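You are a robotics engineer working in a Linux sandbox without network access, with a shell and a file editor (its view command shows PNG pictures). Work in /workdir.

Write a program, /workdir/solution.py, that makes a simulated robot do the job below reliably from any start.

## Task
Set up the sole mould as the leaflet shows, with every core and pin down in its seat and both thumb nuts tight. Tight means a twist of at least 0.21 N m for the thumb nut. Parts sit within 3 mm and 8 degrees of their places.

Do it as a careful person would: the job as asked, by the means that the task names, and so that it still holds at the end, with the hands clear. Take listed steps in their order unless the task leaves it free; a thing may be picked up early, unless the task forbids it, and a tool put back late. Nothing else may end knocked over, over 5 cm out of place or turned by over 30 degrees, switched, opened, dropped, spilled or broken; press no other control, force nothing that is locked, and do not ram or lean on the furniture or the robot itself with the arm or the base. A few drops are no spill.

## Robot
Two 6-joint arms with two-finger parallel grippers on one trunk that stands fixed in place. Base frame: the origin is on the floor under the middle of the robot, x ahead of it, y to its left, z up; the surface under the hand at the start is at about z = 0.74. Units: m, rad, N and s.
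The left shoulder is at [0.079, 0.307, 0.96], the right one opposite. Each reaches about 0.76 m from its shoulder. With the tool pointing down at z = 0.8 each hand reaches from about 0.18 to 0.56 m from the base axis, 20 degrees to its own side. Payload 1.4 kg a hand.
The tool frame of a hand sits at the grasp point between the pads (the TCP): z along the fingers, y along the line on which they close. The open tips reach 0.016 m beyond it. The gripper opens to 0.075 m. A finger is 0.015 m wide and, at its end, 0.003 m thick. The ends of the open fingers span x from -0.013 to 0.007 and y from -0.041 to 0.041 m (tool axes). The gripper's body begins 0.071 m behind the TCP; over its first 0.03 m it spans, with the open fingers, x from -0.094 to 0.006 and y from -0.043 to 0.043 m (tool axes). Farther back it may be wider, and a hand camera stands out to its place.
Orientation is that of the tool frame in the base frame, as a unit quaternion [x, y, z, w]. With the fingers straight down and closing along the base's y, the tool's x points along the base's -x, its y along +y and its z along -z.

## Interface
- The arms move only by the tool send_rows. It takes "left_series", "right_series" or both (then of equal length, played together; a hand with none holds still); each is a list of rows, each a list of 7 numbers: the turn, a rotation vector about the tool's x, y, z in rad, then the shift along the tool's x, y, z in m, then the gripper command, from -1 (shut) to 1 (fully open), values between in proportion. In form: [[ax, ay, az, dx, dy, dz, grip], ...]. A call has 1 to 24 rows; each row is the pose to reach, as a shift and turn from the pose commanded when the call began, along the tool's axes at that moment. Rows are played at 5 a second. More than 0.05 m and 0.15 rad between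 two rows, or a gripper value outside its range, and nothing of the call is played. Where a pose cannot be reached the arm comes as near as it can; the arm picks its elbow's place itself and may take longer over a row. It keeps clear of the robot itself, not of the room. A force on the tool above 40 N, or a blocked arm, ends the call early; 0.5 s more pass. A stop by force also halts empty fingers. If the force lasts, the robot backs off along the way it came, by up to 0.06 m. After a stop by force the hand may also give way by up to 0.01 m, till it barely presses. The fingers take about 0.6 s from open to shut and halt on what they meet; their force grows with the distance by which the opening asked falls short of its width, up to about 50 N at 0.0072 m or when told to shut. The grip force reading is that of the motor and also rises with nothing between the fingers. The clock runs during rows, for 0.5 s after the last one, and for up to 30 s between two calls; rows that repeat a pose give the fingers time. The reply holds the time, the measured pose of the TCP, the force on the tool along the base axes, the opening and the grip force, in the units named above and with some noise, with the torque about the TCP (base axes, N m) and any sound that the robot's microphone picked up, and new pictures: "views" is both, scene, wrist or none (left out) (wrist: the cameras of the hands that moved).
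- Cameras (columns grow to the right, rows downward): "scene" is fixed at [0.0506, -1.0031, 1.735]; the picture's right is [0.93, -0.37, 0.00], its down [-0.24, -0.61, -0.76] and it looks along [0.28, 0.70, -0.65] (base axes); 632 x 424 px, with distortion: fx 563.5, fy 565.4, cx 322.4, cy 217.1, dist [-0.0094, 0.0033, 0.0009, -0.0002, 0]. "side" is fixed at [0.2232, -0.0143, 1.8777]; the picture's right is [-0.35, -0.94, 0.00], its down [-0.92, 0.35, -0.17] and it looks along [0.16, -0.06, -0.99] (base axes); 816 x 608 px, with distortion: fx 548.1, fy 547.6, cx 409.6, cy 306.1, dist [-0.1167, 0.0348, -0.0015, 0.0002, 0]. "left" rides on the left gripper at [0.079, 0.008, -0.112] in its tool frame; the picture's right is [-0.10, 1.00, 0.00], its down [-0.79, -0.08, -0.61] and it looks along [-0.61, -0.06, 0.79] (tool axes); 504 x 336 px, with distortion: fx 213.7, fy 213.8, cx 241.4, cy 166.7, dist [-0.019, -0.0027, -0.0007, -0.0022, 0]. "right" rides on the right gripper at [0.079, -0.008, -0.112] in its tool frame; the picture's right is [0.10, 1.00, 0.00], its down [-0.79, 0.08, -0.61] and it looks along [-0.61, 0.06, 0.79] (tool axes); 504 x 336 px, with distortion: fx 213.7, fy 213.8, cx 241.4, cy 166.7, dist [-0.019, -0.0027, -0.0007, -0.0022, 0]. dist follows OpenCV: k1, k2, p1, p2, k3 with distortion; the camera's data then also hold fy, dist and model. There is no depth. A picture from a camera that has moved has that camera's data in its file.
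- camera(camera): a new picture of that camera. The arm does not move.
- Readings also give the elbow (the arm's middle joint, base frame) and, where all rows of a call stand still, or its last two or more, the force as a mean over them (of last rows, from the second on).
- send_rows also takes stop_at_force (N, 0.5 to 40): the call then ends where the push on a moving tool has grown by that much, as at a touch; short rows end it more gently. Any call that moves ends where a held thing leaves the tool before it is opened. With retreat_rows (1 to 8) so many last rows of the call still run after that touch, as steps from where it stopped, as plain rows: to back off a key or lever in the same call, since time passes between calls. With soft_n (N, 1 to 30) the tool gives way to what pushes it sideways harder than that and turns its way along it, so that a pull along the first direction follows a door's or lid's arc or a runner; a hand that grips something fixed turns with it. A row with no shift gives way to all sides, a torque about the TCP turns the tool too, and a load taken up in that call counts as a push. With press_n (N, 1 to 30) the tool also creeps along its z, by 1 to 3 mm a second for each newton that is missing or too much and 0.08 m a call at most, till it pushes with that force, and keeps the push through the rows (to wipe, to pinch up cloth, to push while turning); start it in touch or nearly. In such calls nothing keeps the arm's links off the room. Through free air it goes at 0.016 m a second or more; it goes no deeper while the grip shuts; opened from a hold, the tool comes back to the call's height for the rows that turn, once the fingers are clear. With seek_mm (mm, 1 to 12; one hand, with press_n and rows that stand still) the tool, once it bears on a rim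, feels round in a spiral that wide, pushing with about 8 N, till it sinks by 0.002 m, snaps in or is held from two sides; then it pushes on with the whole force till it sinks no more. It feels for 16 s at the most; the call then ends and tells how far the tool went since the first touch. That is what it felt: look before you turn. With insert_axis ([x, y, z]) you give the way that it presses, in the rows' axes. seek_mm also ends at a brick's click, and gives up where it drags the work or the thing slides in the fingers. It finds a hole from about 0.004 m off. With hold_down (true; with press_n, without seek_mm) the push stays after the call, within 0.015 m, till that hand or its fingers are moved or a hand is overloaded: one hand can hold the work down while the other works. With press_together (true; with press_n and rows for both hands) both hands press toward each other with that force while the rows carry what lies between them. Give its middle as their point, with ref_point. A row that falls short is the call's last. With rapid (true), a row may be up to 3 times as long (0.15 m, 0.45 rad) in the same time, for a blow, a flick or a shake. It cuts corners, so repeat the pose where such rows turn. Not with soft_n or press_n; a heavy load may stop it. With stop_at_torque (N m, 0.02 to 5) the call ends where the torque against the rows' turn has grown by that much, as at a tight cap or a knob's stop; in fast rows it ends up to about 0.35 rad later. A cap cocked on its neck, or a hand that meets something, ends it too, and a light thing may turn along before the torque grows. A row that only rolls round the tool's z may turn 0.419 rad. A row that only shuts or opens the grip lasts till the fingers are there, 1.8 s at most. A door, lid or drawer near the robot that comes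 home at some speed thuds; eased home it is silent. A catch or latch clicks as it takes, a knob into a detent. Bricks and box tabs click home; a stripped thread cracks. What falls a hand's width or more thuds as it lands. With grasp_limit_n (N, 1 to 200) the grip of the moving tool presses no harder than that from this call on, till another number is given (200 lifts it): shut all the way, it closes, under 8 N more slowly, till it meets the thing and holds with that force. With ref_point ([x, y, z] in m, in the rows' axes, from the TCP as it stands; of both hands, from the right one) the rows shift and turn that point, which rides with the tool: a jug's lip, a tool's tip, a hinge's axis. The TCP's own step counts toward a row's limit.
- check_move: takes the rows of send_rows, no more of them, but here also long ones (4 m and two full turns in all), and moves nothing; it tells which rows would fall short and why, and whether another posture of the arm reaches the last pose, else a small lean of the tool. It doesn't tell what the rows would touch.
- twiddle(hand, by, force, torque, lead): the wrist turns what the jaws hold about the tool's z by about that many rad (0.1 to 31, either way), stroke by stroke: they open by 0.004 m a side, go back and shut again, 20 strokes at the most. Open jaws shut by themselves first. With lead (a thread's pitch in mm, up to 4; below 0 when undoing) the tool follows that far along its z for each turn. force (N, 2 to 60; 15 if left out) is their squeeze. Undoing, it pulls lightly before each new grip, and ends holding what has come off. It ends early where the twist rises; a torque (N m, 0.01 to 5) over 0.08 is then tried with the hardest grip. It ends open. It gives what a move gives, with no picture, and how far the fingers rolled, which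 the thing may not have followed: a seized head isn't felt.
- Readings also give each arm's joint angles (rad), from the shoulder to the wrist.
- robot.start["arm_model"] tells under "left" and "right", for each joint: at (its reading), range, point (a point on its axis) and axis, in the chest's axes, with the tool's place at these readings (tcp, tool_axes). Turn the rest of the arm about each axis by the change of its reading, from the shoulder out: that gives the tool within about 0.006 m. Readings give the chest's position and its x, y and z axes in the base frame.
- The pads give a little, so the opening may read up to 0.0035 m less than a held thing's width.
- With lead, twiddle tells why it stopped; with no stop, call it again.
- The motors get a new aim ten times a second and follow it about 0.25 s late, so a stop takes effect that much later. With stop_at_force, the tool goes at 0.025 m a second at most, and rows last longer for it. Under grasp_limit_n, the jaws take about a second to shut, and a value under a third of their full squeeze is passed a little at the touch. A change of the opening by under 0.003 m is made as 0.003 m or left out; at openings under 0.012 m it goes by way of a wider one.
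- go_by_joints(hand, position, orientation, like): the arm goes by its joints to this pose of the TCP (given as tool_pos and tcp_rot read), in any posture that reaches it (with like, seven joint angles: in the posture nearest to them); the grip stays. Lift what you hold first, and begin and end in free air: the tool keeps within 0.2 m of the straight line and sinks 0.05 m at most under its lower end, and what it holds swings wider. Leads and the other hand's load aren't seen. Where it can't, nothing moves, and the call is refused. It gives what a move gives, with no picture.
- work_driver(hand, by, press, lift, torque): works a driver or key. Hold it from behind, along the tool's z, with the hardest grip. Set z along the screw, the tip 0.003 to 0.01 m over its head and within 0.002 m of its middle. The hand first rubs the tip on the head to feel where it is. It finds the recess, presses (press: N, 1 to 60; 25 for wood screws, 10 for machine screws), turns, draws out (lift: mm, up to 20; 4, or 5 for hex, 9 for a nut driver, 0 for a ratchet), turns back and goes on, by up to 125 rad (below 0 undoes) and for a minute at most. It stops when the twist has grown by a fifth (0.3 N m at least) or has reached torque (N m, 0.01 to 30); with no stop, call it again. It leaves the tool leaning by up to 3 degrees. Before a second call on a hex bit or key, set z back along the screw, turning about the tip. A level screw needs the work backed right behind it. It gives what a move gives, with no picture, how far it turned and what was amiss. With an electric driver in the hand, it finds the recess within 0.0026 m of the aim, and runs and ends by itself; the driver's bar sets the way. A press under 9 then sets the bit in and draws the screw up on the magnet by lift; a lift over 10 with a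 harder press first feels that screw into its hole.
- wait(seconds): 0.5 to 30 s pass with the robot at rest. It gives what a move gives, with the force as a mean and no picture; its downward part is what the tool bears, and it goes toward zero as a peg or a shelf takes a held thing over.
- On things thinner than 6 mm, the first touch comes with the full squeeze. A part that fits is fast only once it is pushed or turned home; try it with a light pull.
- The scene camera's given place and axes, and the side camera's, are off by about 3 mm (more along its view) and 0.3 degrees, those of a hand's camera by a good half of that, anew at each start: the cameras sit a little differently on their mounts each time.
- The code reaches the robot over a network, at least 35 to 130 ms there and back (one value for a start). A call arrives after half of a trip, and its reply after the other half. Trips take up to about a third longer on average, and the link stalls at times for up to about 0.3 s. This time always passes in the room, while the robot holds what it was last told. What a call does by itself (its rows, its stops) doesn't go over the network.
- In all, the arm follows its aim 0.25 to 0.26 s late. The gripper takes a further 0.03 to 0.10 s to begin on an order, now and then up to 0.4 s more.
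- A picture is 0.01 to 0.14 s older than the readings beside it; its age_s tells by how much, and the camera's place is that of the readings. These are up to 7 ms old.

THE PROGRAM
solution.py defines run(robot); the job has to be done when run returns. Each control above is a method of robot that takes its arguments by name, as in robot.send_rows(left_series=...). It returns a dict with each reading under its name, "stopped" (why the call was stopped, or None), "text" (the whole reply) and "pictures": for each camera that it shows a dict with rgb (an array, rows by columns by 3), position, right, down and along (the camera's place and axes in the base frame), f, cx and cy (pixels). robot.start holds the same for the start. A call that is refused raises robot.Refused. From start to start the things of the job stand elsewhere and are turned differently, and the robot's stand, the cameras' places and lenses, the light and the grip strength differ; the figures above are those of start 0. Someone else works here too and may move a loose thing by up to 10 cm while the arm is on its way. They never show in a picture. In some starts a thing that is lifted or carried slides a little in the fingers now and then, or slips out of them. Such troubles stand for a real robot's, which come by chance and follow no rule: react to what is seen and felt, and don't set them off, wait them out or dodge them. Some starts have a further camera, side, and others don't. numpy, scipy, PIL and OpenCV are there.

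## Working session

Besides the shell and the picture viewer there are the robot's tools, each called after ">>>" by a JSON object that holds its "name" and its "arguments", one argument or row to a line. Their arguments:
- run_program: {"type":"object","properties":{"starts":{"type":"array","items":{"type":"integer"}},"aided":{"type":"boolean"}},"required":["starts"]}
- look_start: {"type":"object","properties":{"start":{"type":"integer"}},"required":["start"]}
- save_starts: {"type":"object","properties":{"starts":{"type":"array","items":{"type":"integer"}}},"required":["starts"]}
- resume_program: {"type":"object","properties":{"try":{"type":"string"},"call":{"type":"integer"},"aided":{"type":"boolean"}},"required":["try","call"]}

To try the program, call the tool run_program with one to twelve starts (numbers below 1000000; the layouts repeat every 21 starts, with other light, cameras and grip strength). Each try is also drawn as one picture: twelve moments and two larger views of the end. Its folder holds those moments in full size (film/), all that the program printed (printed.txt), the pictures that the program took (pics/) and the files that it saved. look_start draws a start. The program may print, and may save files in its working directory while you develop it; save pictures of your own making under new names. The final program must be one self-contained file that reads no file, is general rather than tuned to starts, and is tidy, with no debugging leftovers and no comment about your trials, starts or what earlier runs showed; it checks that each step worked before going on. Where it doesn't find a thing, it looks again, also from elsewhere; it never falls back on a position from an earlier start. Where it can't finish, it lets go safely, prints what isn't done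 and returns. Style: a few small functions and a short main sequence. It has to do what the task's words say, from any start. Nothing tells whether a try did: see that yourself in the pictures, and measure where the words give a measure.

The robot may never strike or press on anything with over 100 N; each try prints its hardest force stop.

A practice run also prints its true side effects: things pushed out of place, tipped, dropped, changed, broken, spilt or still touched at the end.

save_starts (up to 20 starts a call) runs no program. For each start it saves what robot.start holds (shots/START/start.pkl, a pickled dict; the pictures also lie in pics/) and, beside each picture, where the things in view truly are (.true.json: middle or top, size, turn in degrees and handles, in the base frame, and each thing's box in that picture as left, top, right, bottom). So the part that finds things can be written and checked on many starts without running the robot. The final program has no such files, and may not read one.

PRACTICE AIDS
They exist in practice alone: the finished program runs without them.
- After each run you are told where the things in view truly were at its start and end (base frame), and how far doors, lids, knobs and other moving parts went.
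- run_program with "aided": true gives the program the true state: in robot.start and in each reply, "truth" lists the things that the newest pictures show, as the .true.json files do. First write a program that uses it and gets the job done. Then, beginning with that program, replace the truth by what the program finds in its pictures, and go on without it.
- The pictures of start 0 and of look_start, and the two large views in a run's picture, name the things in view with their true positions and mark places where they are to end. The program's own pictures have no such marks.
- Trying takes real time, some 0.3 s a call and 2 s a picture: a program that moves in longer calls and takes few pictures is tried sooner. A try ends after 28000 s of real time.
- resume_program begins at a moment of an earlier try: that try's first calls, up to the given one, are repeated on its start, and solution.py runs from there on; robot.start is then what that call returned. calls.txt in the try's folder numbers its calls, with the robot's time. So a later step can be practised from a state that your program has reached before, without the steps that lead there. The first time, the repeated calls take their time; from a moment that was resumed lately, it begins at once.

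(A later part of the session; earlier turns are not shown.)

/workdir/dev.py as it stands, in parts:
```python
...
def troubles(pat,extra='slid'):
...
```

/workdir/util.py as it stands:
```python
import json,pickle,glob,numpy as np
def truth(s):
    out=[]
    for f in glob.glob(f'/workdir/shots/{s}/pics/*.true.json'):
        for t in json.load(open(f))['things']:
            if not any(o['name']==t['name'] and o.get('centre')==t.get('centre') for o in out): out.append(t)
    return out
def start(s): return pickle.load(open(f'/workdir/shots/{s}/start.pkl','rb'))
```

>>> {"name": "run_program", "arguments": {
  "starts": [40,41,42,43,44,45,46,47,48,49,50,51],
  "aided": true
}}

```text
start 40: the program ran to its end; ended at 1046 s after 693 calls; force stops 0; side effects: none; picture: runs/019_start40/film.png
truly, at the start (base frame, m): heel core middle [0.404, 0.191, 0.75], turned -84.0 degrees; left toe core middle [0.571, 0.389, 0.749], turned -78.0 degrees; size stamp middle [0.428, -0.455, 0.761], turned -73.0 degrees; strap pin middle [0.47, -0.442, 0.761], turned -73.0 degrees; strap pin middle [0.482, -0.48, 0.761], turned -73.0 degrees; left mould ring middle [0.592, 0.154, 0.749], turned -84.0 degrees; heel core middle [0.468, 0.265, 0.75], turned -60.0 degrees; right toe core middle [0.577, 0.283, 0.749], turned -105.0 degrees; size stamp middle [0.44, -0.493, 0.761], turned -73.0 degrees; strap pin middle [0.508, -0.43, 0.761], turned -73.0 degrees; strap pin middle [0.52, -0.468, 0.761], turned -73.0 degrees; right mould ring middle [0.544, -0.316, 0.749], turned -89.0 degrees; sprue bush middle [0.554, -0.437, 0.76], turned -73.0 degrees; thumb nut middle [0.694, 0.262, 0.747], turned -87.0 degrees; thumb nut middle [0.756, 0.26,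 0.747], turned -63.0 degrees; pin rack middle [0.493, -0.456, 0.75], turned -73.0 degrees
truly, at the end (base frame, m): heel core middle [0.524, 0.019, 0.776], turned -90.0 degrees; left toe core middle [0.632, 0.019, 0.776], turned -90.0 degrees; size stamp middle [0.561, 0.019, 0.773], turned -90.0 degrees; strap pin middle [0.587, 0.039, 0.773], turned -90.0 degrees; strap pin middle [0.587, -0.001, 0.773], turned -90.0 degrees; left mould ring middle [0.577, 0.02, 0.781], turned -90.0 degrees; heel core middle [0.524, -0.119, 0.776], turned -90.0 degrees; right toe core middle [0.632, -0.119, 0.775], turned -90.0 degrees; size stamp middle [0.561, -0.119, 0.773], turned -88.0 degrees; strap pin middle [0.587, -0.099, 0.773], turned -89.0 degrees; strap pin middle [0.587, -0.139, 0.773], turned -91.0 degrees; right mould ring middle [0.577, -0.118, 0.781], turned -90.0 degrees; sprue bush middle [0.555, -0.05, 0.772], turned -88.0 degrees; thumb nut middle [0.477, 0.019, 0.791], turned -119.0 degrees; thumb nut middle [0.477, -0.119, 0.791], turned -140.0 degrees; pin rack middle [0.495, -0.454, 0.75], turned -73.0 degrees
The mould is set up.

start 41: the program ran to its end; ended at 364 s after 214 calls; force stops 0; side effects: none; picture: runs/019_start41/film.png
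truly, at the start (base frame, m): heel core middle [0.427, 0.275, 0.75], turned -72.0 degrees; left toe core middle [0.579, 0.414, 0.749], turned -97.0 degrees; size stamp middle [0.477, -0.43, 0.761], turned -101.0 degrees; strap pin middle [0.52, -0.438, 0.761], turned -101.0 degrees; strap pin middle [0.513, -0.477, 0.761], turned -101.0 degrees; left mould ring middle [0.55, 0.176, 0.749], turned -87.0 degrees; heel core middle [0.434, 0.384, 0.75], turned -58.0 degrees; right toe core middle [0.559, 0.329, 0.749], turned -96.0 degrees; size stamp middle [0.47, -0.469, 0.761], turned -101.0 degrees; strap pin middle [0.56, -0.446, 0.761], turned -101.0 degrees; strap pin middle [0.552, -0.485, 0.761], turned -101.0 degrees; right mould ring middle [0.502, -0.27, 0.749], turned -63.0 degrees; sprue bush middle [0.597, -0.474, 0.76], turned -101.0 degrees; thumb nut middle [0.721, 0.243, 0.747], turned -92.0 degrees; thumb nut middle [0.638, 0.331, 0.747], turned -55.0 degrees; pin rack middle [0.534, -0.461, 0.75], turned -101.0 degrees
truly, at the end (base frame, m): heel core middle [0.524, 0.019, 0.776], turned -89.0 degrees; left toe core middle [0.632, 0.019, 0.775], turned -89.0 degrees; size stamp middle [0.477, -0.43, 0.761], turned -101.0 degrees; strap pin middle [0.52, -0.438, 0.761], turned -101.0 degrees; strap pin middle [0.513, -0.477, 0.761], turned -101.0 degrees; left mould ring middle [0.555, 0.176, 0.749], turned -87.0 degrees; heel core middle [0.525, -0.119, 0.776], turned -90.0 degrees; right toe core middle [0.624, 0.184, 0.759], turned 14.0 degrees; size stamp middle [0.47, -0.469, 0.761], turned -101.0 degrees; strap pin middle [0.56, -0.446, 0.761], turned -101.0 degrees; strap pin middle [0.552, -0.485, 0.761], turned -101.0 degrees;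 right mould ring middle [0.502, -0.27, 0.749], turned -63.0 degrees; sprue bush middle [0.597, -0.474, 0.76], turned -101.0 degrees; thumb nut middle [0.721, 0.243, 0.747], turned -92.0 degrees; thumb nut middle [0.638, 0.331, 0.747], turned -55.0 degrees; pin rack middle [0.534, -0.461, 0.75], turned -101.0 degrees
Stopped at the right toe core: it is nowhere to be seen. Not done: right toe core, left size stamp, right size stamp, left strap pin of the left sole, right strap pin of the left sole, left strap pin of the right sole, right strap pin of the right sole, sprue bush, left ring, right ring, left thumb nut, right thumb nut.

start 42: the program ran to its end; ended at 1120 s after 735 calls; force stops 0; side effects: none; picture: runs/019_start42/film.png
truly, at the start (base frame, m): heel core middle [0.394, 0.298, 0.75], turned -113.0 degrees; left toe core middle [0.573, 0.394, 0.749], turned -110.0 degrees; size stamp middle [0.51, -0.391, 0.761], turned -115.0 degrees; strap pin middle [0.55, -0.409, 0.761], turned -115.0 degrees; strap pin middle [0.533, -0.445, 0.761], turned -115.0 degrees; left mould ring middle [0.469, 0.168, 0.749], turned -100.0 degrees; heel core middle [0.461, 0.294, 0.75], turned -86.0 degrees; right toe core middle [0.563, 0.312, 0.749], turned -101.0 degrees; size stamp middle [0.493, -0.427, 0.761], turned -115.0 degrees; strap pin middle [0.586, -0.426, 0.761], turned -115.0 degrees; strap pin middle [0.569, -0.462, 0.761], turned -115.0 degrees; right mould ring middle [0.558, -0.253, 0.749], turned -97.0 degrees; sprue bush middle [0.616, -0.462, 0.76], turned -115.0 degrees; thumb nut middle [0.66, 0.232, 0.747], turned -95.0 degrees; thumb nut middle [0.783, 0.235, 0.747], turned -55.0 degrees; pin rack middle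 [0.558, -0.435, 0.75], turned -115.0 degrees
truly, at the end (base frame, m): heel core middle [0.524, 0.019, 0.776], turned -90.0 degrees; left toe core middle [0.632, 0.019, 0.775], turned -90.0 degrees; size stamp middle [0.561, 0.019, 0.773], turned -88.0 degrees; strap pin middle [0.587, -0.001, 0.773], turned -89.0 degrees; strap pin middle [0.587, 0.039, 0.773], turned -89.0 degrees; left mould ring middle [0.578, 0.019, 0.781], turned -90.0 degrees; heel core middle [0.525, -0.119, 0.776], turned -90.0 degrees; right toe core middle [0.633, -0.119, 0.775], turned -90.0 degrees; size stamp middle [0.561, -0.119, 0.773], turned -91.0 degrees; strap pin middle [0.587, -0.139, 0.773], turned -88.0 degrees; strap pin middle [0.587, -0.099, 0.773], turned -91.0 degrees; right mould ring middle [0.577, -0.118, 0.781], turned -90.0 degrees; sprue bush middle [0.555, -0.05, 0.772], turned -90.0 degrees; thumb nut middle [0.477, 0.019, 0.791], turned -134.0 degrees; thumb nut middle [0.477, -0.119, 0.791], turned -121.0 degrees; pin rack middle [0.558, -0.433, 0.75], turned -116.0 degrees
The mould is set up.

start 43: the program ran to its end; ended at 876 s after 611 calls; force stops 0; side effects: none; picture: runs/019_start43/film.png
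truly, at the start (base frame, m): heel core middle [0.395, 0.269, 0.75], turned -86.0 degrees; left toe core middle [0.56, 0.416, 0.749], turned -86.0 degrees; size stamp middle [0.413, -0.392, 0.761], turned -111.0 degrees; strap pin middle [0.454, -0.408, 0.761], turned -111.0 degrees; strap pin middle [0.44, -0.446, 0.761], turned -111.0 degrees; left mould ring middle [0.504, 0.158, 0.749], turned -101.0 degrees; heel core middle [0.476, 0.367, 0.75], turned -72.0 degrees; right toe core middle [0.566, 0.283, 0.749], turned -116.0 degrees; size stamp middle [0.399, -0.43, 0.761], turned -111.0 degrees; strap pin middle [0.492, -0.423, 0.761], turned -111.0 degrees; strap pin middle [0.477, -0.46, 0.761], turned -111.0 degrees; right mould ring middle [0.573, -0.268, 0.749], turned -104.0 degrees; sprue bush middle [0.523, -0.457, 0.76], turned -111.0 degrees; thumb nut middle [0.637, 0.282, 0.747], turned -100.0 degrees; thumb nut middle [0.79, 0.242, 0.747], turned -88.0 degrees; pin rack middle [0.464, -0.434, 0.75], turned -111.0 degrees
truly, at the end (base frame, m): heel core middle [0.525, 0.019, 0.776], turned -90.0 degrees; left toe core middle [0.632, 0.019, 0.775], turned -90.0 degrees; size stamp middle [0.561, 0.019, 0.773], turned -88.0 degrees; strap pin middle [0.587, -0.001, 0.773], turned -90.0 degrees; strap pin middle [0.587, 0.039, 0.773], turned -90.0 degrees; left mould ring middle [0.577, 0.019, 0.781], turned -90.0 degrees; heel core middle [0.525, -0.119, 0.776], turned -90.0 degrees; right toe core middle [0.632, -0.119, 0.775], turned -90.0 degrees; size stamp middle [0.561, -0.119, 0.773], turned -90.0 degrees; strap pin middle [0.587, -0.139, 0.773], turned -88.0 degrees; strap pin middle [0.587, -0.099, 0.773], turned -89.0 degrees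; right mould ring middle [0.577, -0.119, 0.781], turned -90.0 degrees; sprue bush middle [0.555, -0.05, 0.772], turned -88.0 degrees; thumb nut middle [0.477, 0.019, 0.791], turned -146.0 degrees; thumb nut middle [0.79, 0.242, 0.747], turned -88.0 degrees; pin rack middle [0.465, -0.431, 0.75], turned -112.0 degrees
Stopped at the right thumb nut: no grip reaches it. Not done: right thumb nut.

start 44: the program ran to its end; ended at 1064 s after 702 calls; force stops 1, the hardest at 40 N; side effects: none; picture: runs/019_start44/film.png
truly, at the start (base frame, m): heel core middle [0.424, 0.265, 0.75], turned -90.0 degrees; left toe core middle [0.579, 0.392, 0.749], turned -57.0 degrees; size stamp middle [0.402, -0.382, 0.761], turned -99.0 degrees; strap pin middle [0.445, -0.389, 0.761], turned -99.0 degrees; strap pin middle [0.439, -0.429, 0.761], turned -99.0 degrees; left mould ring middle [0.581, 0.153, 0.749], turned -93.0 degrees; heel core middle [0.441, 0.355, 0.75], turned -55.0 degrees; right toe core middle [0.585, 0.273, 0.749], turned -90.0 degrees; size stamp middle [0.395, -0.422, 0.761], turned -99.0 degrees; strap pin middle [0.484, -0.396, 0.761], turned -99.0 degrees; strap pin middle [0.478, -0.435, 0.761], turned -99.0 degrees; right mould ring middle [0.491, -0.256, 0.749], turned -90.0 degrees; sprue bush middle [0.523, -0.423, 0.76], turned -99.0 degrees; thumb nut middle [0.72, 0.307, 0.747], turned -90.0 degrees; thumb nut middle [0.712, 0.382, 0.747], turned -98.0 degrees; pin rack middle [0.46, -0.412, 0.75], turned -99.0 degrees
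truly, at the end (base frame, m): heel core middle [0.525, 0.019, 0.776], turned -90.0 degrees; left toe core middle [0.632, 0.019, 0.776], turned -90.0 degrees; size stamp middle [0.561, -0.119, 0.773], turned -89.0 degrees; strap pin middle [0.587, -0.001, 0.773], turned -90.0 degrees; strap pin middle [0.587, 0.039, 0.773], turned -91.0 degrees; left mould ring middle [0.577, 0.02, 0.781], turned -90.0 degrees; heel core middle [0.524, -0.119, 0.776], turned -90.0 degrees; right toe core middle [0.632, -0.119, 0.775], turned -90.0 degrees; size stamp middle [0.561, 0.019, 0.773], turned -90.0 degrees; strap pin middle [0.587, -0.139, 0.773], turned -90.0 degrees; strap pin middle [0.587, -0.099, 0.773], turned -90.0 degrees; right mould ring middle [0.577, -0.118, 0.781], turned -90.0 degrees; sprue bush middle [0.555, -0.05, 0.772], turned -90.0 degrees; thumb nut middle [0.477, -0.119, 0.791], turned -154.0 degrees; thumb nut middle [0.477, 0.019, 0.791], turned -141.0 degrees; pin rack middle [0.462, -0.411, 0.75], turned -99.0 degrees
The mould is set up.

start 45: the program ran to its end; ended at 1401 s after 875 calls; force stops 1, the hardest at 40 N; side effects: none; picture: runs/019_start45/film.png
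truly, at the start (base frame, m): heel core middle [0.497, 0.26, 0.75], turned -123.0 degrees; left toe core middle [0.556, 0.39, 0.749], turned -95.0 degrees; size stamp middle [0.415, -0.412, 0.761], turned -98.0 degrees; strap pin middle [0.459, -0.419, 0.761], turned -98.0 degrees; strap pin middle [0.453, -0.458, 0.761], turned -98.0 degrees; left mould ring middle [0.603, 0.145, 0.749], turned -82.0 degrees; heel core middle [0.374, 0.372, 0.75], turned -66.0 degrees; right toe core middle [0.581, 0.278, 0.749], turned -77.0 degrees; size stamp middle [0.41, -0.452, 0.761], turned -98.0 degrees; strap pin middle [0.498, -0.425, 0.761], turned -98.0 degrees; strap pin middle [0.493, -0.464, 0.761], turned -98.0 degrees; right mould ring middle [0.602, -0.271, 0.749], turned -107.0 degrees; sprue bush middle [0.537, -0.45, 0.76], turned -98.0 degrees; thumb nut middle [0.744, 0.285, 0.747], turned -113.0 degrees; thumb nut middle [0.76, 0.34, 0.747], turned -69.0 degrees; pin rack middle [0.474, -0.441, 0.75], turned -98.0 degrees
truly, at the end (base frame, m): heel core middle [0.524, 0.019, 0.776], turned -89.0 degrees; left toe core middle [0.632, 0.019, 0.775], turned -90.0 degrees; size stamp middle [0.561, 0.019, 0.773], turned -88.0 degrees; strap pin middle [0.587, -0.001, 0.773], turned -89.0 degrees; strap pin middle [0.587, 0.039, 0.773], turned -89.0 degrees; left mould ring middle [0.577, 0.02, 0.781], turned -90.0 degrees; heel core middle [0.524, -0.119, 0.776], turned -90.0 degrees; right toe core middle [0.632, -0.119, 0.775], turned -90.0 degrees; size stamp middle [0.561, -0.119, 0.773], turned -91.0 degrees; strap pin middle [0.587, -0.139, 0.773], turned -91.0 degrees; strap pin middle [0.587, -0.099, 0.773], turned -87.0 degrees; right mould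 ring middle [0.577, -0.118, 0.781], turned -90.0 degrees; sprue bush middle [0.555, -0.05, 0.772], turned -92.0 degrees; thumb nut middle [0.477, 0.019, 0.791], turned 61.0 degrees; thumb nut middle [0.477, -0.119, 0.791], turned -133.0 degrees; pin rack middle [0.475, -0.442, 0.75], turned -98.0 degrees
The mould is set up.

start 46: the program ran to its end; ended at 1652 s after 1031 calls; force stops 0; side effects: none; picture: runs/019_start46/film.png
truly, at the start (base frame, m): heel core middle [0.493, 0.278, 0.75], turned -101.0 degrees; left toe core middle [0.571, 0.377, 0.749], turned -99.0 degrees; size stamp middle [0.471, -0.449, 0.761], turned -69.0 degrees; strap pin middle [0.512, -0.433, 0.761], turned -69.0 degrees; strap pin middle [0.527, -0.471, 0.761], turned -69.0 degrees; left mould ring middle [0.506, 0.169, 0.749], turned -98.0 degrees; heel core middle [0.387, 0.287, 0.75], turned -49.0 degrees; right toe core middle [0.575, 0.292, 0.749], turned -114.0 degrees; size stamp middle [0.485, -0.486, 0.761], turned -69.0 degrees; strap pin middle [0.55, -0.419, 0.761], turned -69.0 degrees; strap pin middle [0.564, -0.456, 0.761], turned -69.0 degrees; right mould ring middle [0.658, -0.293, 0.749], turned -85.0 degrees; sprue bush middle [0.596, -0.423, 0.76], turned -69.0 degrees; thumb nut middle [0.669, 0.255, 0.747], turned -81.0 degrees; thumb nut middle [0.67, 0.333, 0.747], turned -71.0 degrees; pin rack middle [0.536, -0.446, 0.75], turned -69.0 degrees
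truly, at the end (base frame, m): heel core middle [0.524, 0.019, 0.776], turned -90.0 degrees; left toe core middle [0.633, 0.019, 0.775], turned -91.0 degrees; size stamp middle [0.561, 0.019, 0.773], turned -90.0 degrees; strap pin middle [0.587, 0.039, 0.773], turned -90.0 degrees; strap pin middle [0.587, -0.001, 0.773], turned -91.0 degrees; left mould ring middle [0.577, 0.02, 0.781], turned -90.0 degrees; heel core middle [0.525, -0.119, 0.776], turned -91.0 degrees; right toe core middle [0.633, -0.119, 0.775], turned -91.0 degrees; size stamp middle [0.561, -0.119, 0.773], turned -89.0 degrees; strap pin middle [0.587, -0.099, 0.773], turned -92.0 degrees; strap pin middle [0.587, -0.139, 0.773], turned -90.0 degrees; right mould ring middle [0.577, -0.118, 0.781], turned -90.0 degrees; sprue bush middle [0.555, -0.05, 0.772], turned -29.0 degrees; thumb nut middle [0.477, 0.019, 0.791], turned -135.0 degrees; thumb nut middle [0.477, -0.119, 0.791], turned 45.0 degrees; pin rack middle [0.535, -0.445, 0.75], turned -69.0 degrees
The mould is set up.

start 47: the program ran to its end; ended at 1118 s after 715 calls; force stops 0; side effects: none; picture: runs/019_start47/film.png
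truly, at the start (base frame, m): heel core middle [0.369, 0.263, 0.75], turned -112.0 degrees; left toe core middle [0.572, 0.406, 0.749], turned -108.0 degrees; size stamp middle [0.377, -0.418, 0.761], turned -67.0 degrees; strap pin middle [0.418, -0.401, 0.761], turned -67.0 degrees; strap pin middle [0.433, -0.438, 0.761], turned -67.0 degrees; left mould ring middle [0.609, 0.151, 0.749], turned -78.0 degrees; heel core middle [0.406, 0.374, 0.75], turned -95.0 degrees; right toe core middle [0.548, 0.317, 0.749], turned -98.0 degrees; size stamp middle [0.393, -0.454, 0.761], turned -67.0 degrees; strap pin middle [0.455, -0.385, 0.761], turned -67.0 degrees; strap pin middle [0.47, -0.422, 0.761], turned -67.0 degrees; right mould ring middle [0.602, -0.269, 0.749], turned -88.0 degrees; sprue bush middle [0.501, -0.387, 0.76], turned -67.0 degrees; thumb nut middle [0.698, 0.296, 0.747], turned -65.0 degrees; thumb nut middle [0.772, 0.367, 0.747], turned -117.0 degrees; pin rack middle [0.442, -0.412, 0.75], turned -67.0 degrees
truly, at the end (base frame, m): heel core middle [0.525, 0.019, 0.776], turned -90.0 degrees; left toe core middle [0.633, 0.019, 0.776], turned -92.0 degrees; size stamp middle [0.561, 0.019, 0.773], turned -89.0 degrees; strap pin middle [0.587, 0.039, 0.773], turned -91.0 degrees; strap pin middle [0.587, -0.001, 0.773], turned -93.0 degrees; left mould ring middle [0.577, 0.02, 0.781], turned -90.0 degrees; heel core middle [0.524, -0.119, 0.776], turned -90.0 degrees; right toe core middle [0.632, -0.119, 0.775], turned -90.0 degrees; size stamp middle [0.561, -0.119, 0.773], turned -91.0 degrees; strap pin middle [0.587, -0.099, 0.773], turned -91.0 degrees; strap pin middle [0.587, -0.139, 0.773], turned -92.0 degrees; right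 mould ring middle [0.577, -0.118, 0.781], turned -90.0 degrees; sprue bush middle [0.555, -0.05, 0.772], turned -92.0 degrees; thumb nut middle [0.477, 0.019, 0.791], turned -116.0 degrees; thumb nut middle [0.477, -0.119, 0.791], turned 179.0 degrees; pin rack middle [0.448, -0.414, 0.75], turned -67.0 degrees
The mould is set up.

start 48: the program ran to its end; ended at 1138 s after 758 calls; force stops 0; side effects: none; picture: runs/019_start48/film.png
truly, at the start (base frame, m): heel core middle [0.41, 0.268, 0.75], turned -99.0 degrees; left toe core middle [0.574, 0.384, 0.749], turned -88.0 degrees; size stamp middle [0.496, -0.457, 0.761], turned -63.0 degrees; strap pin middle [0.535, -0.436, 0.761], turned -63.0 degrees; strap pin middle [0.553, -0.472, 0.761], turned -63.0 degrees; left mould ring middle [0.526, 0.177, 0.749], turned -90.0 degrees; heel core middle [0.459, 0.367, 0.75], turned -43.0 degrees; right toe core middle [0.575, 0.305, 0.749], turned -109.0 degrees; size stamp middle [0.514, -0.492, 0.761], turned -63.0 degrees; strap pin middle [0.571, -0.418, 0.761], turned -63.0 degrees; strap pin middle [0.589, -0.454, 0.761], turned -63.0 degrees; right mould ring middle [0.46, -0.266, 0.749], turned -112.0 degrees; sprue bush middle [0.617, -0.417, 0.76], turned -63.0 degrees; thumb nut middle [0.692, 0.298, 0.747], turned -83.0 degrees; thumb nut middle [0.663, 0.397, 0.747], turned -81.0 degrees; pin rack middle [0.56, -0.446, 0.75], turned -63.0 degrees
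truly, at the end (base frame, m): heel core middle [0.525, -0.119, 0.776], turned -90.0 degrees; left toe core middle [0.632, 0.019, 0.775], turned -90.0 degrees; size stamp middle [0.561, 0.019, 0.773], turned -90.0 degrees; strap pin middle [0.587, 0.039, 0.773], turned 1.0 degrees; strap pin middle [0.587, -0.001, 0.773], turned -15.0 degrees; left mould ring middle [0.577, 0.02, 0.781], turned -90.0 degrees; heel core middle [0.524, 0.019, 0.776], turned -91.0 degrees; right toe core middle [0.632, -0.119, 0.775], turned -89.0 degrees; size stamp middle [0.561, -0.119, 0.773], turned -91.0 degrees; strap pin middle [0.587, -0.099, 0.773], turned -31.0 degrees; strap pin middle [0.587, -0.139, 0.773], turned -32.0 degrees; right mould ring middle [0.578, -0.119, 0.781], turned -90.0 degrees; sprue bush middle [0.555, -0.05, 0.772], turned -14.0 degrees; thumb nut middle [0.477, -0.119, 0.791], turned -154.0 degrees; thumb nut middle [0.477, 0.019, 0.791], turned -144.0 degrees; pin rack middle [0.562, -0.443, 0.75], turned -62.0 degrees
The mould is set up.

start 49: the program ran to its end; ended at 1059 s after 699 calls; force stops 0; side effects: none; picture: runs/019_start49/film.png
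truly, at the start (base frame, m): heel core middle [0.398, 0.151, 0.75], turned -95.0 degrees; left toe core middle [0.555, 0.397, 0.749], turned -80.0 degrees; size stamp middle [0.495, -0.471, 0.761], turned -61.0 degrees; strap pin middle [0.533, -0.45, 0.761], turned -61.0 degrees; strap pin middle [0.553, -0.485, 0.761], turned -61.0 degrees; left mould ring middle [0.571, 0.147, 0.749], turned -93.0 degrees; heel core middle [0.418, 0.312, 0.75], turned -39.0 degrees; right toe core middle [0.559, 0.303, 0.749], turned -102.0 degrees; size stamp middle [0.514, -0.506, 0.761], turned -61.0 degrees; strap pin middle [0.568, -0.43, 0.761], turned -61.0 degrees; strap pin middle [0.588, -0.465, 0.761], turned -61.0 degrees; right mould ring middle [0.48, -0.3, 0.749], turned -95.0 degrees; sprue bush middle [0.615, -0.427, 0.76], turned -61.0 degrees; thumb nut middle [0.73, 0.307, 0.747], turned -91.0 degrees; thumb nut middle [0.678, 0.371, 0.747], turned -103.0 degrees; pin rack middle [0.559, -0.459, 0.75], turned -61.0 degrees
truly, at the end (base frame, m): heel core middle [0.525, -0.119, 0.776], turned -91.0 degrees; left toe core middle [0.632, 0.019, 0.775], turned -90.0 degrees; size stamp middle [0.561, 0.019, 0.773], turned -89.0 degrees; strap pin middle [0.587, 0.039, 0.773], turned -30.0 degrees; strap pin middle [0.587, -0.001, 0.773], turned -17.0 degrees; left mould ring middle [0.578, 0.02, 0.781], turned -90.0 degrees; heel core middle [0.525, 0.019, 0.776], turned -90.0 degrees; right toe core middle [0.632, -0.119, 0.775], turned -90.0 degrees; size stamp middle [0.561, -0.119, 0.773], turned -91.0 degrees; strap pin middle [0.587, -0.099, 0.773], turned -29.0 degrees; strap pin middle [0.587, -0.139, 0.773], turned -30.0 degrees; right mould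 ring middle [0.577, -0.118, 0.781], turned -90.0 degrees; sprue bush middle [0.555, -0.05, 0.772], turned -15.0 degrees; thumb nut middle [0.477, -0.119, 0.791], turned -155.0 degrees; thumb nut middle [0.477, 0.019, 0.791], turned -164.0 degrees; pin rack middle [0.56, -0.462, 0.75], turned -59.0 degrees
The mould is set up.

start 50: the program ran to its end; ended at 840 s after 681 calls; force stops 0; side effects: none; picture: runs/019_start50/film.png
truly, at the start (base frame, m): heel core middle [0.357, 0.202, 0.75], turned -88.0 degrees; left toe core middle [0.598, 0.416, 0.749], turned -97.0 degrees; size stamp middle [0.487, -0.429, 0.761], turned -63.0 degrees; strap pin middle [0.526, -0.409, 0.761], turned -63.0 degrees; strap pin middle [0.544, -0.445, 0.761], turned -63.0 degrees; left mould ring middle [0.546, 0.158, 0.749], turned -91.0 degrees; heel core middle [0.477, 0.404, 0.75], turned -85.0 degrees; right toe core middle [0.576, 0.311, 0.749], turned -94.0 degrees; size stamp middle [0.505, -0.465, 0.761], turned -63.0 degrees; strap pin middle [0.562, -0.391, 0.761], turned -63.0 degrees; strap pin middle [0.58, -0.426, 0.761], turned -63.0 degrees; right mould ring middle [0.538, -0.273, 0.749], turned -90.0 degrees; sprue bush middle [0.608, -0.389, 0.76], turned -63.0 degrees; thumb nut middle [0.747, 0.301, 0.747], turned -76.0 degrees; thumb nut middle [0.696, 0.262, 0.747], turned -94.0 degrees; pin rack middle [0.551, -0.419, 0.75], turned -63.0 degrees
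truly, at the end (base frame, m): heel core middle [0.524, 0.019, 0.776], turned -90.0 degrees; left toe core middle [0.632, 0.019, 0.775], turned -90.0 degrees; size stamp middle [0.554, -0.431, 0.761], turned -80.0 degrees; strap pin middle [0.598, -0.423, 0.761], turned -80.0 degrees; strap pin middle [0.604, -0.463, 0.761], turned -81.0 degrees; left mould ring middle [0.546, 0.158, 0.749], turned -91.0 degrees; heel core middle [0.524, -0.119, 0.776], turned -90.0 degrees; right toe core middle [0.632, -0.119, 0.775], turned -90.0 degrees; size stamp middle [0.561, -0.47, 0.761], turned -80.0 degrees; strap pin middle [0.637, -0.417, 0.761], turned -84.0 degrees; strap pin middle [0.644, -0.456, 0.761], turned -81.0 degrees; right mould ring middle [0.538, -0.273, 0.749], turned -90.0 degrees; sprue bush middle [0.682, -0.43, 0.76], turned -89.0 degrees; thumb nut middle [0.747, 0.301, 0.747], turned -76.0 degrees; thumb nut middle [0.696, 0.262, 0.747], turned -94.0 degrees; pin rack middle [0.619, -0.44, 0.75], turned -80.0 degrees
Stopped at the left size stamp: it is nowhere to be seen. Not done: left size stamp, right size stamp, left strap pin of the left sole, right strap pin of the left sole, left strap pin of the right sole, right strap pin of the right sole, sprue bush, left ring, right ring, left thumb nut, right thumb nut.

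start 51: the program ran to its end; ended at 1094 s after 791 calls; force stops 1, the hardest at 40 N; side effects: none; picture: runs/019_start51/film.png
truly, at the start (base frame, m): heel core middle [0.394, 0.195, 0.75], turned -105.0 degrees; left toe core middle [0.564, 0.373, 0.749], turned -85.0 degrees; size stamp middle [0.48, -0.396, 0.761], turned -117.0 degrees; strap pin middle [0.519, -0.416, 0.761], turned -117.0 degrees; strap pin middle [0.501, -0.452, 0.761], turned -117.0 degrees; left mould ring middle [0.587, 0.167, 0.749], turned -80.0 degrees; heel core middle [0.36, 0.267, 0.75], turned -71.0 degrees; right toe core middle [0.577, 0.289, 0.749], turned -100.0 degrees; size stamp middle [0.462, -0.432, 0.761], turned -117.0 degrees; strap pin middle [0.555, -0.434, 0.761], turned -117.0 degrees; strap pin middle [0.537, -0.47, 0.761], turned -117.0 degrees; right mould ring middle [0.524, -0.296, 0.749], turned -94.0 degrees; sprue bush middle [0.584, -0.47, 0.76], turned -117.0 degrees; thumb nut middle [0.752, 0.255, 0.747], turned -67.0 degrees; thumb nut middle [0.703, 0.334, 0.747], turned -122.0 degrees; pin rack middle [0.526, -0.442, 0.75], turned -117.0 degrees
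truly, at the end (base frame, m): heel core middle [0.524, -0.119, 0.776], turned -90.0 degrees; left toe core middle [0.632, 0.019, 0.775], turned -90.0 degrees; size stamp middle [0.561, 0.019, 0.773], turned -90.0 degrees; strap pin middle [0.587, -0.001, 0.773], turned -90.0 degrees; strap pin middle [0.587, 0.039, 0.773], turned -90.0 degrees; left mould ring middle [0.577, 0.02, 0.781], turned -90.0 degrees; heel core middle [0.525, 0.019, 0.776], turned -90.0 degrees; right toe core middle [0.632, -0.119, 0.775], turned -89.0 degrees; size stamp middle [0.561, -0.119, 0.773], turned -89.0 degrees; strap pin middle [0.587, -0.139, 0.773], turned -88.0 degrees; strap pin middle [0.587, -0.099, 0.773], turned -92.0 degrees; right mould ring middle [0.577, -0.118, 0.781], turned -90.0 degrees; sprue bush middle [0.555, -0.05, 0.772], turned -91.0 degrees; thumb nut middle [0.477, -0.119, 0.791], turned -131.0 degrees; thumb nut middle [0.477, 0.019, 0.791], turned -161.0 degrees; pin rack middle [0.527, -0.443, 0.75], turned -116.0 degrees
The mould is set up.
```

```bash
cd /workdir; python3 - <<'E'
exec(open('dev.py').read())
troubles('019')
E
```

```text
019_start40
019_start41 | 172 right toe: it slipped out of the finger | 213 right toe: it is nowhere to be seen
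019_start42
019_start43 | 610 nut: no grip reaches it 610 610 610 610 610 610 610 610 610 610 610 610 610 610 610 610 610 610 610 610 610 610 610
019_start44
019_start45 | 74 heel: it slipped out of the finger | 250 SLID right toe 0.00>0.83 [0 0 -2 3 8 -4] | 250 right toe: it has shifted in the finger | 523 nut: it is not where it was | 539 SLID nut 0.00>0.36 [0 0 -4 -0 2 0]
019_start46 | 71 SLID heel 0.00>0.80 [0 1 -4 -0 2 -2] | 154 right toe: it slipped out of the finger | 162 right toe: it is not where it was | 213 SLID right toe 0.00>0.54 [-1 1 -2 0 -4 -6] | 891 nut: it doesn't sit in its seat
019_start47 | 86 SLID heel 0.00>0.91 [0 -0 -3 -1 -1 1] | 133 SLID right toe 0.00>0.76 [-0 -0 -2 12 0 7] | 412 SLID nut 0.00>0.46 [-0 -0 -4 2 -4 0]
019_start48
019_start49
019_start50 | 70 heel: it is not where it was | 210 stamp: row 2 steps farther than a r | 239 stamp: the hand can't be lined up 268 | 293 stamp: row 2 steps farther than a r 314 | 343 stamp: the hand can't be lined up | 364 stamp: row 2 steps farther than a r | 393 stamp: the hand can't be lined up 422 451 480 509 538 | 557 stamp: row 2 steps farther than a r | 586 stamp: the hand can't be lined up 615 | 638 stamp: the jaws didn't close on it | 675 stamp: it is nowhere to be seen
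019_start51
```

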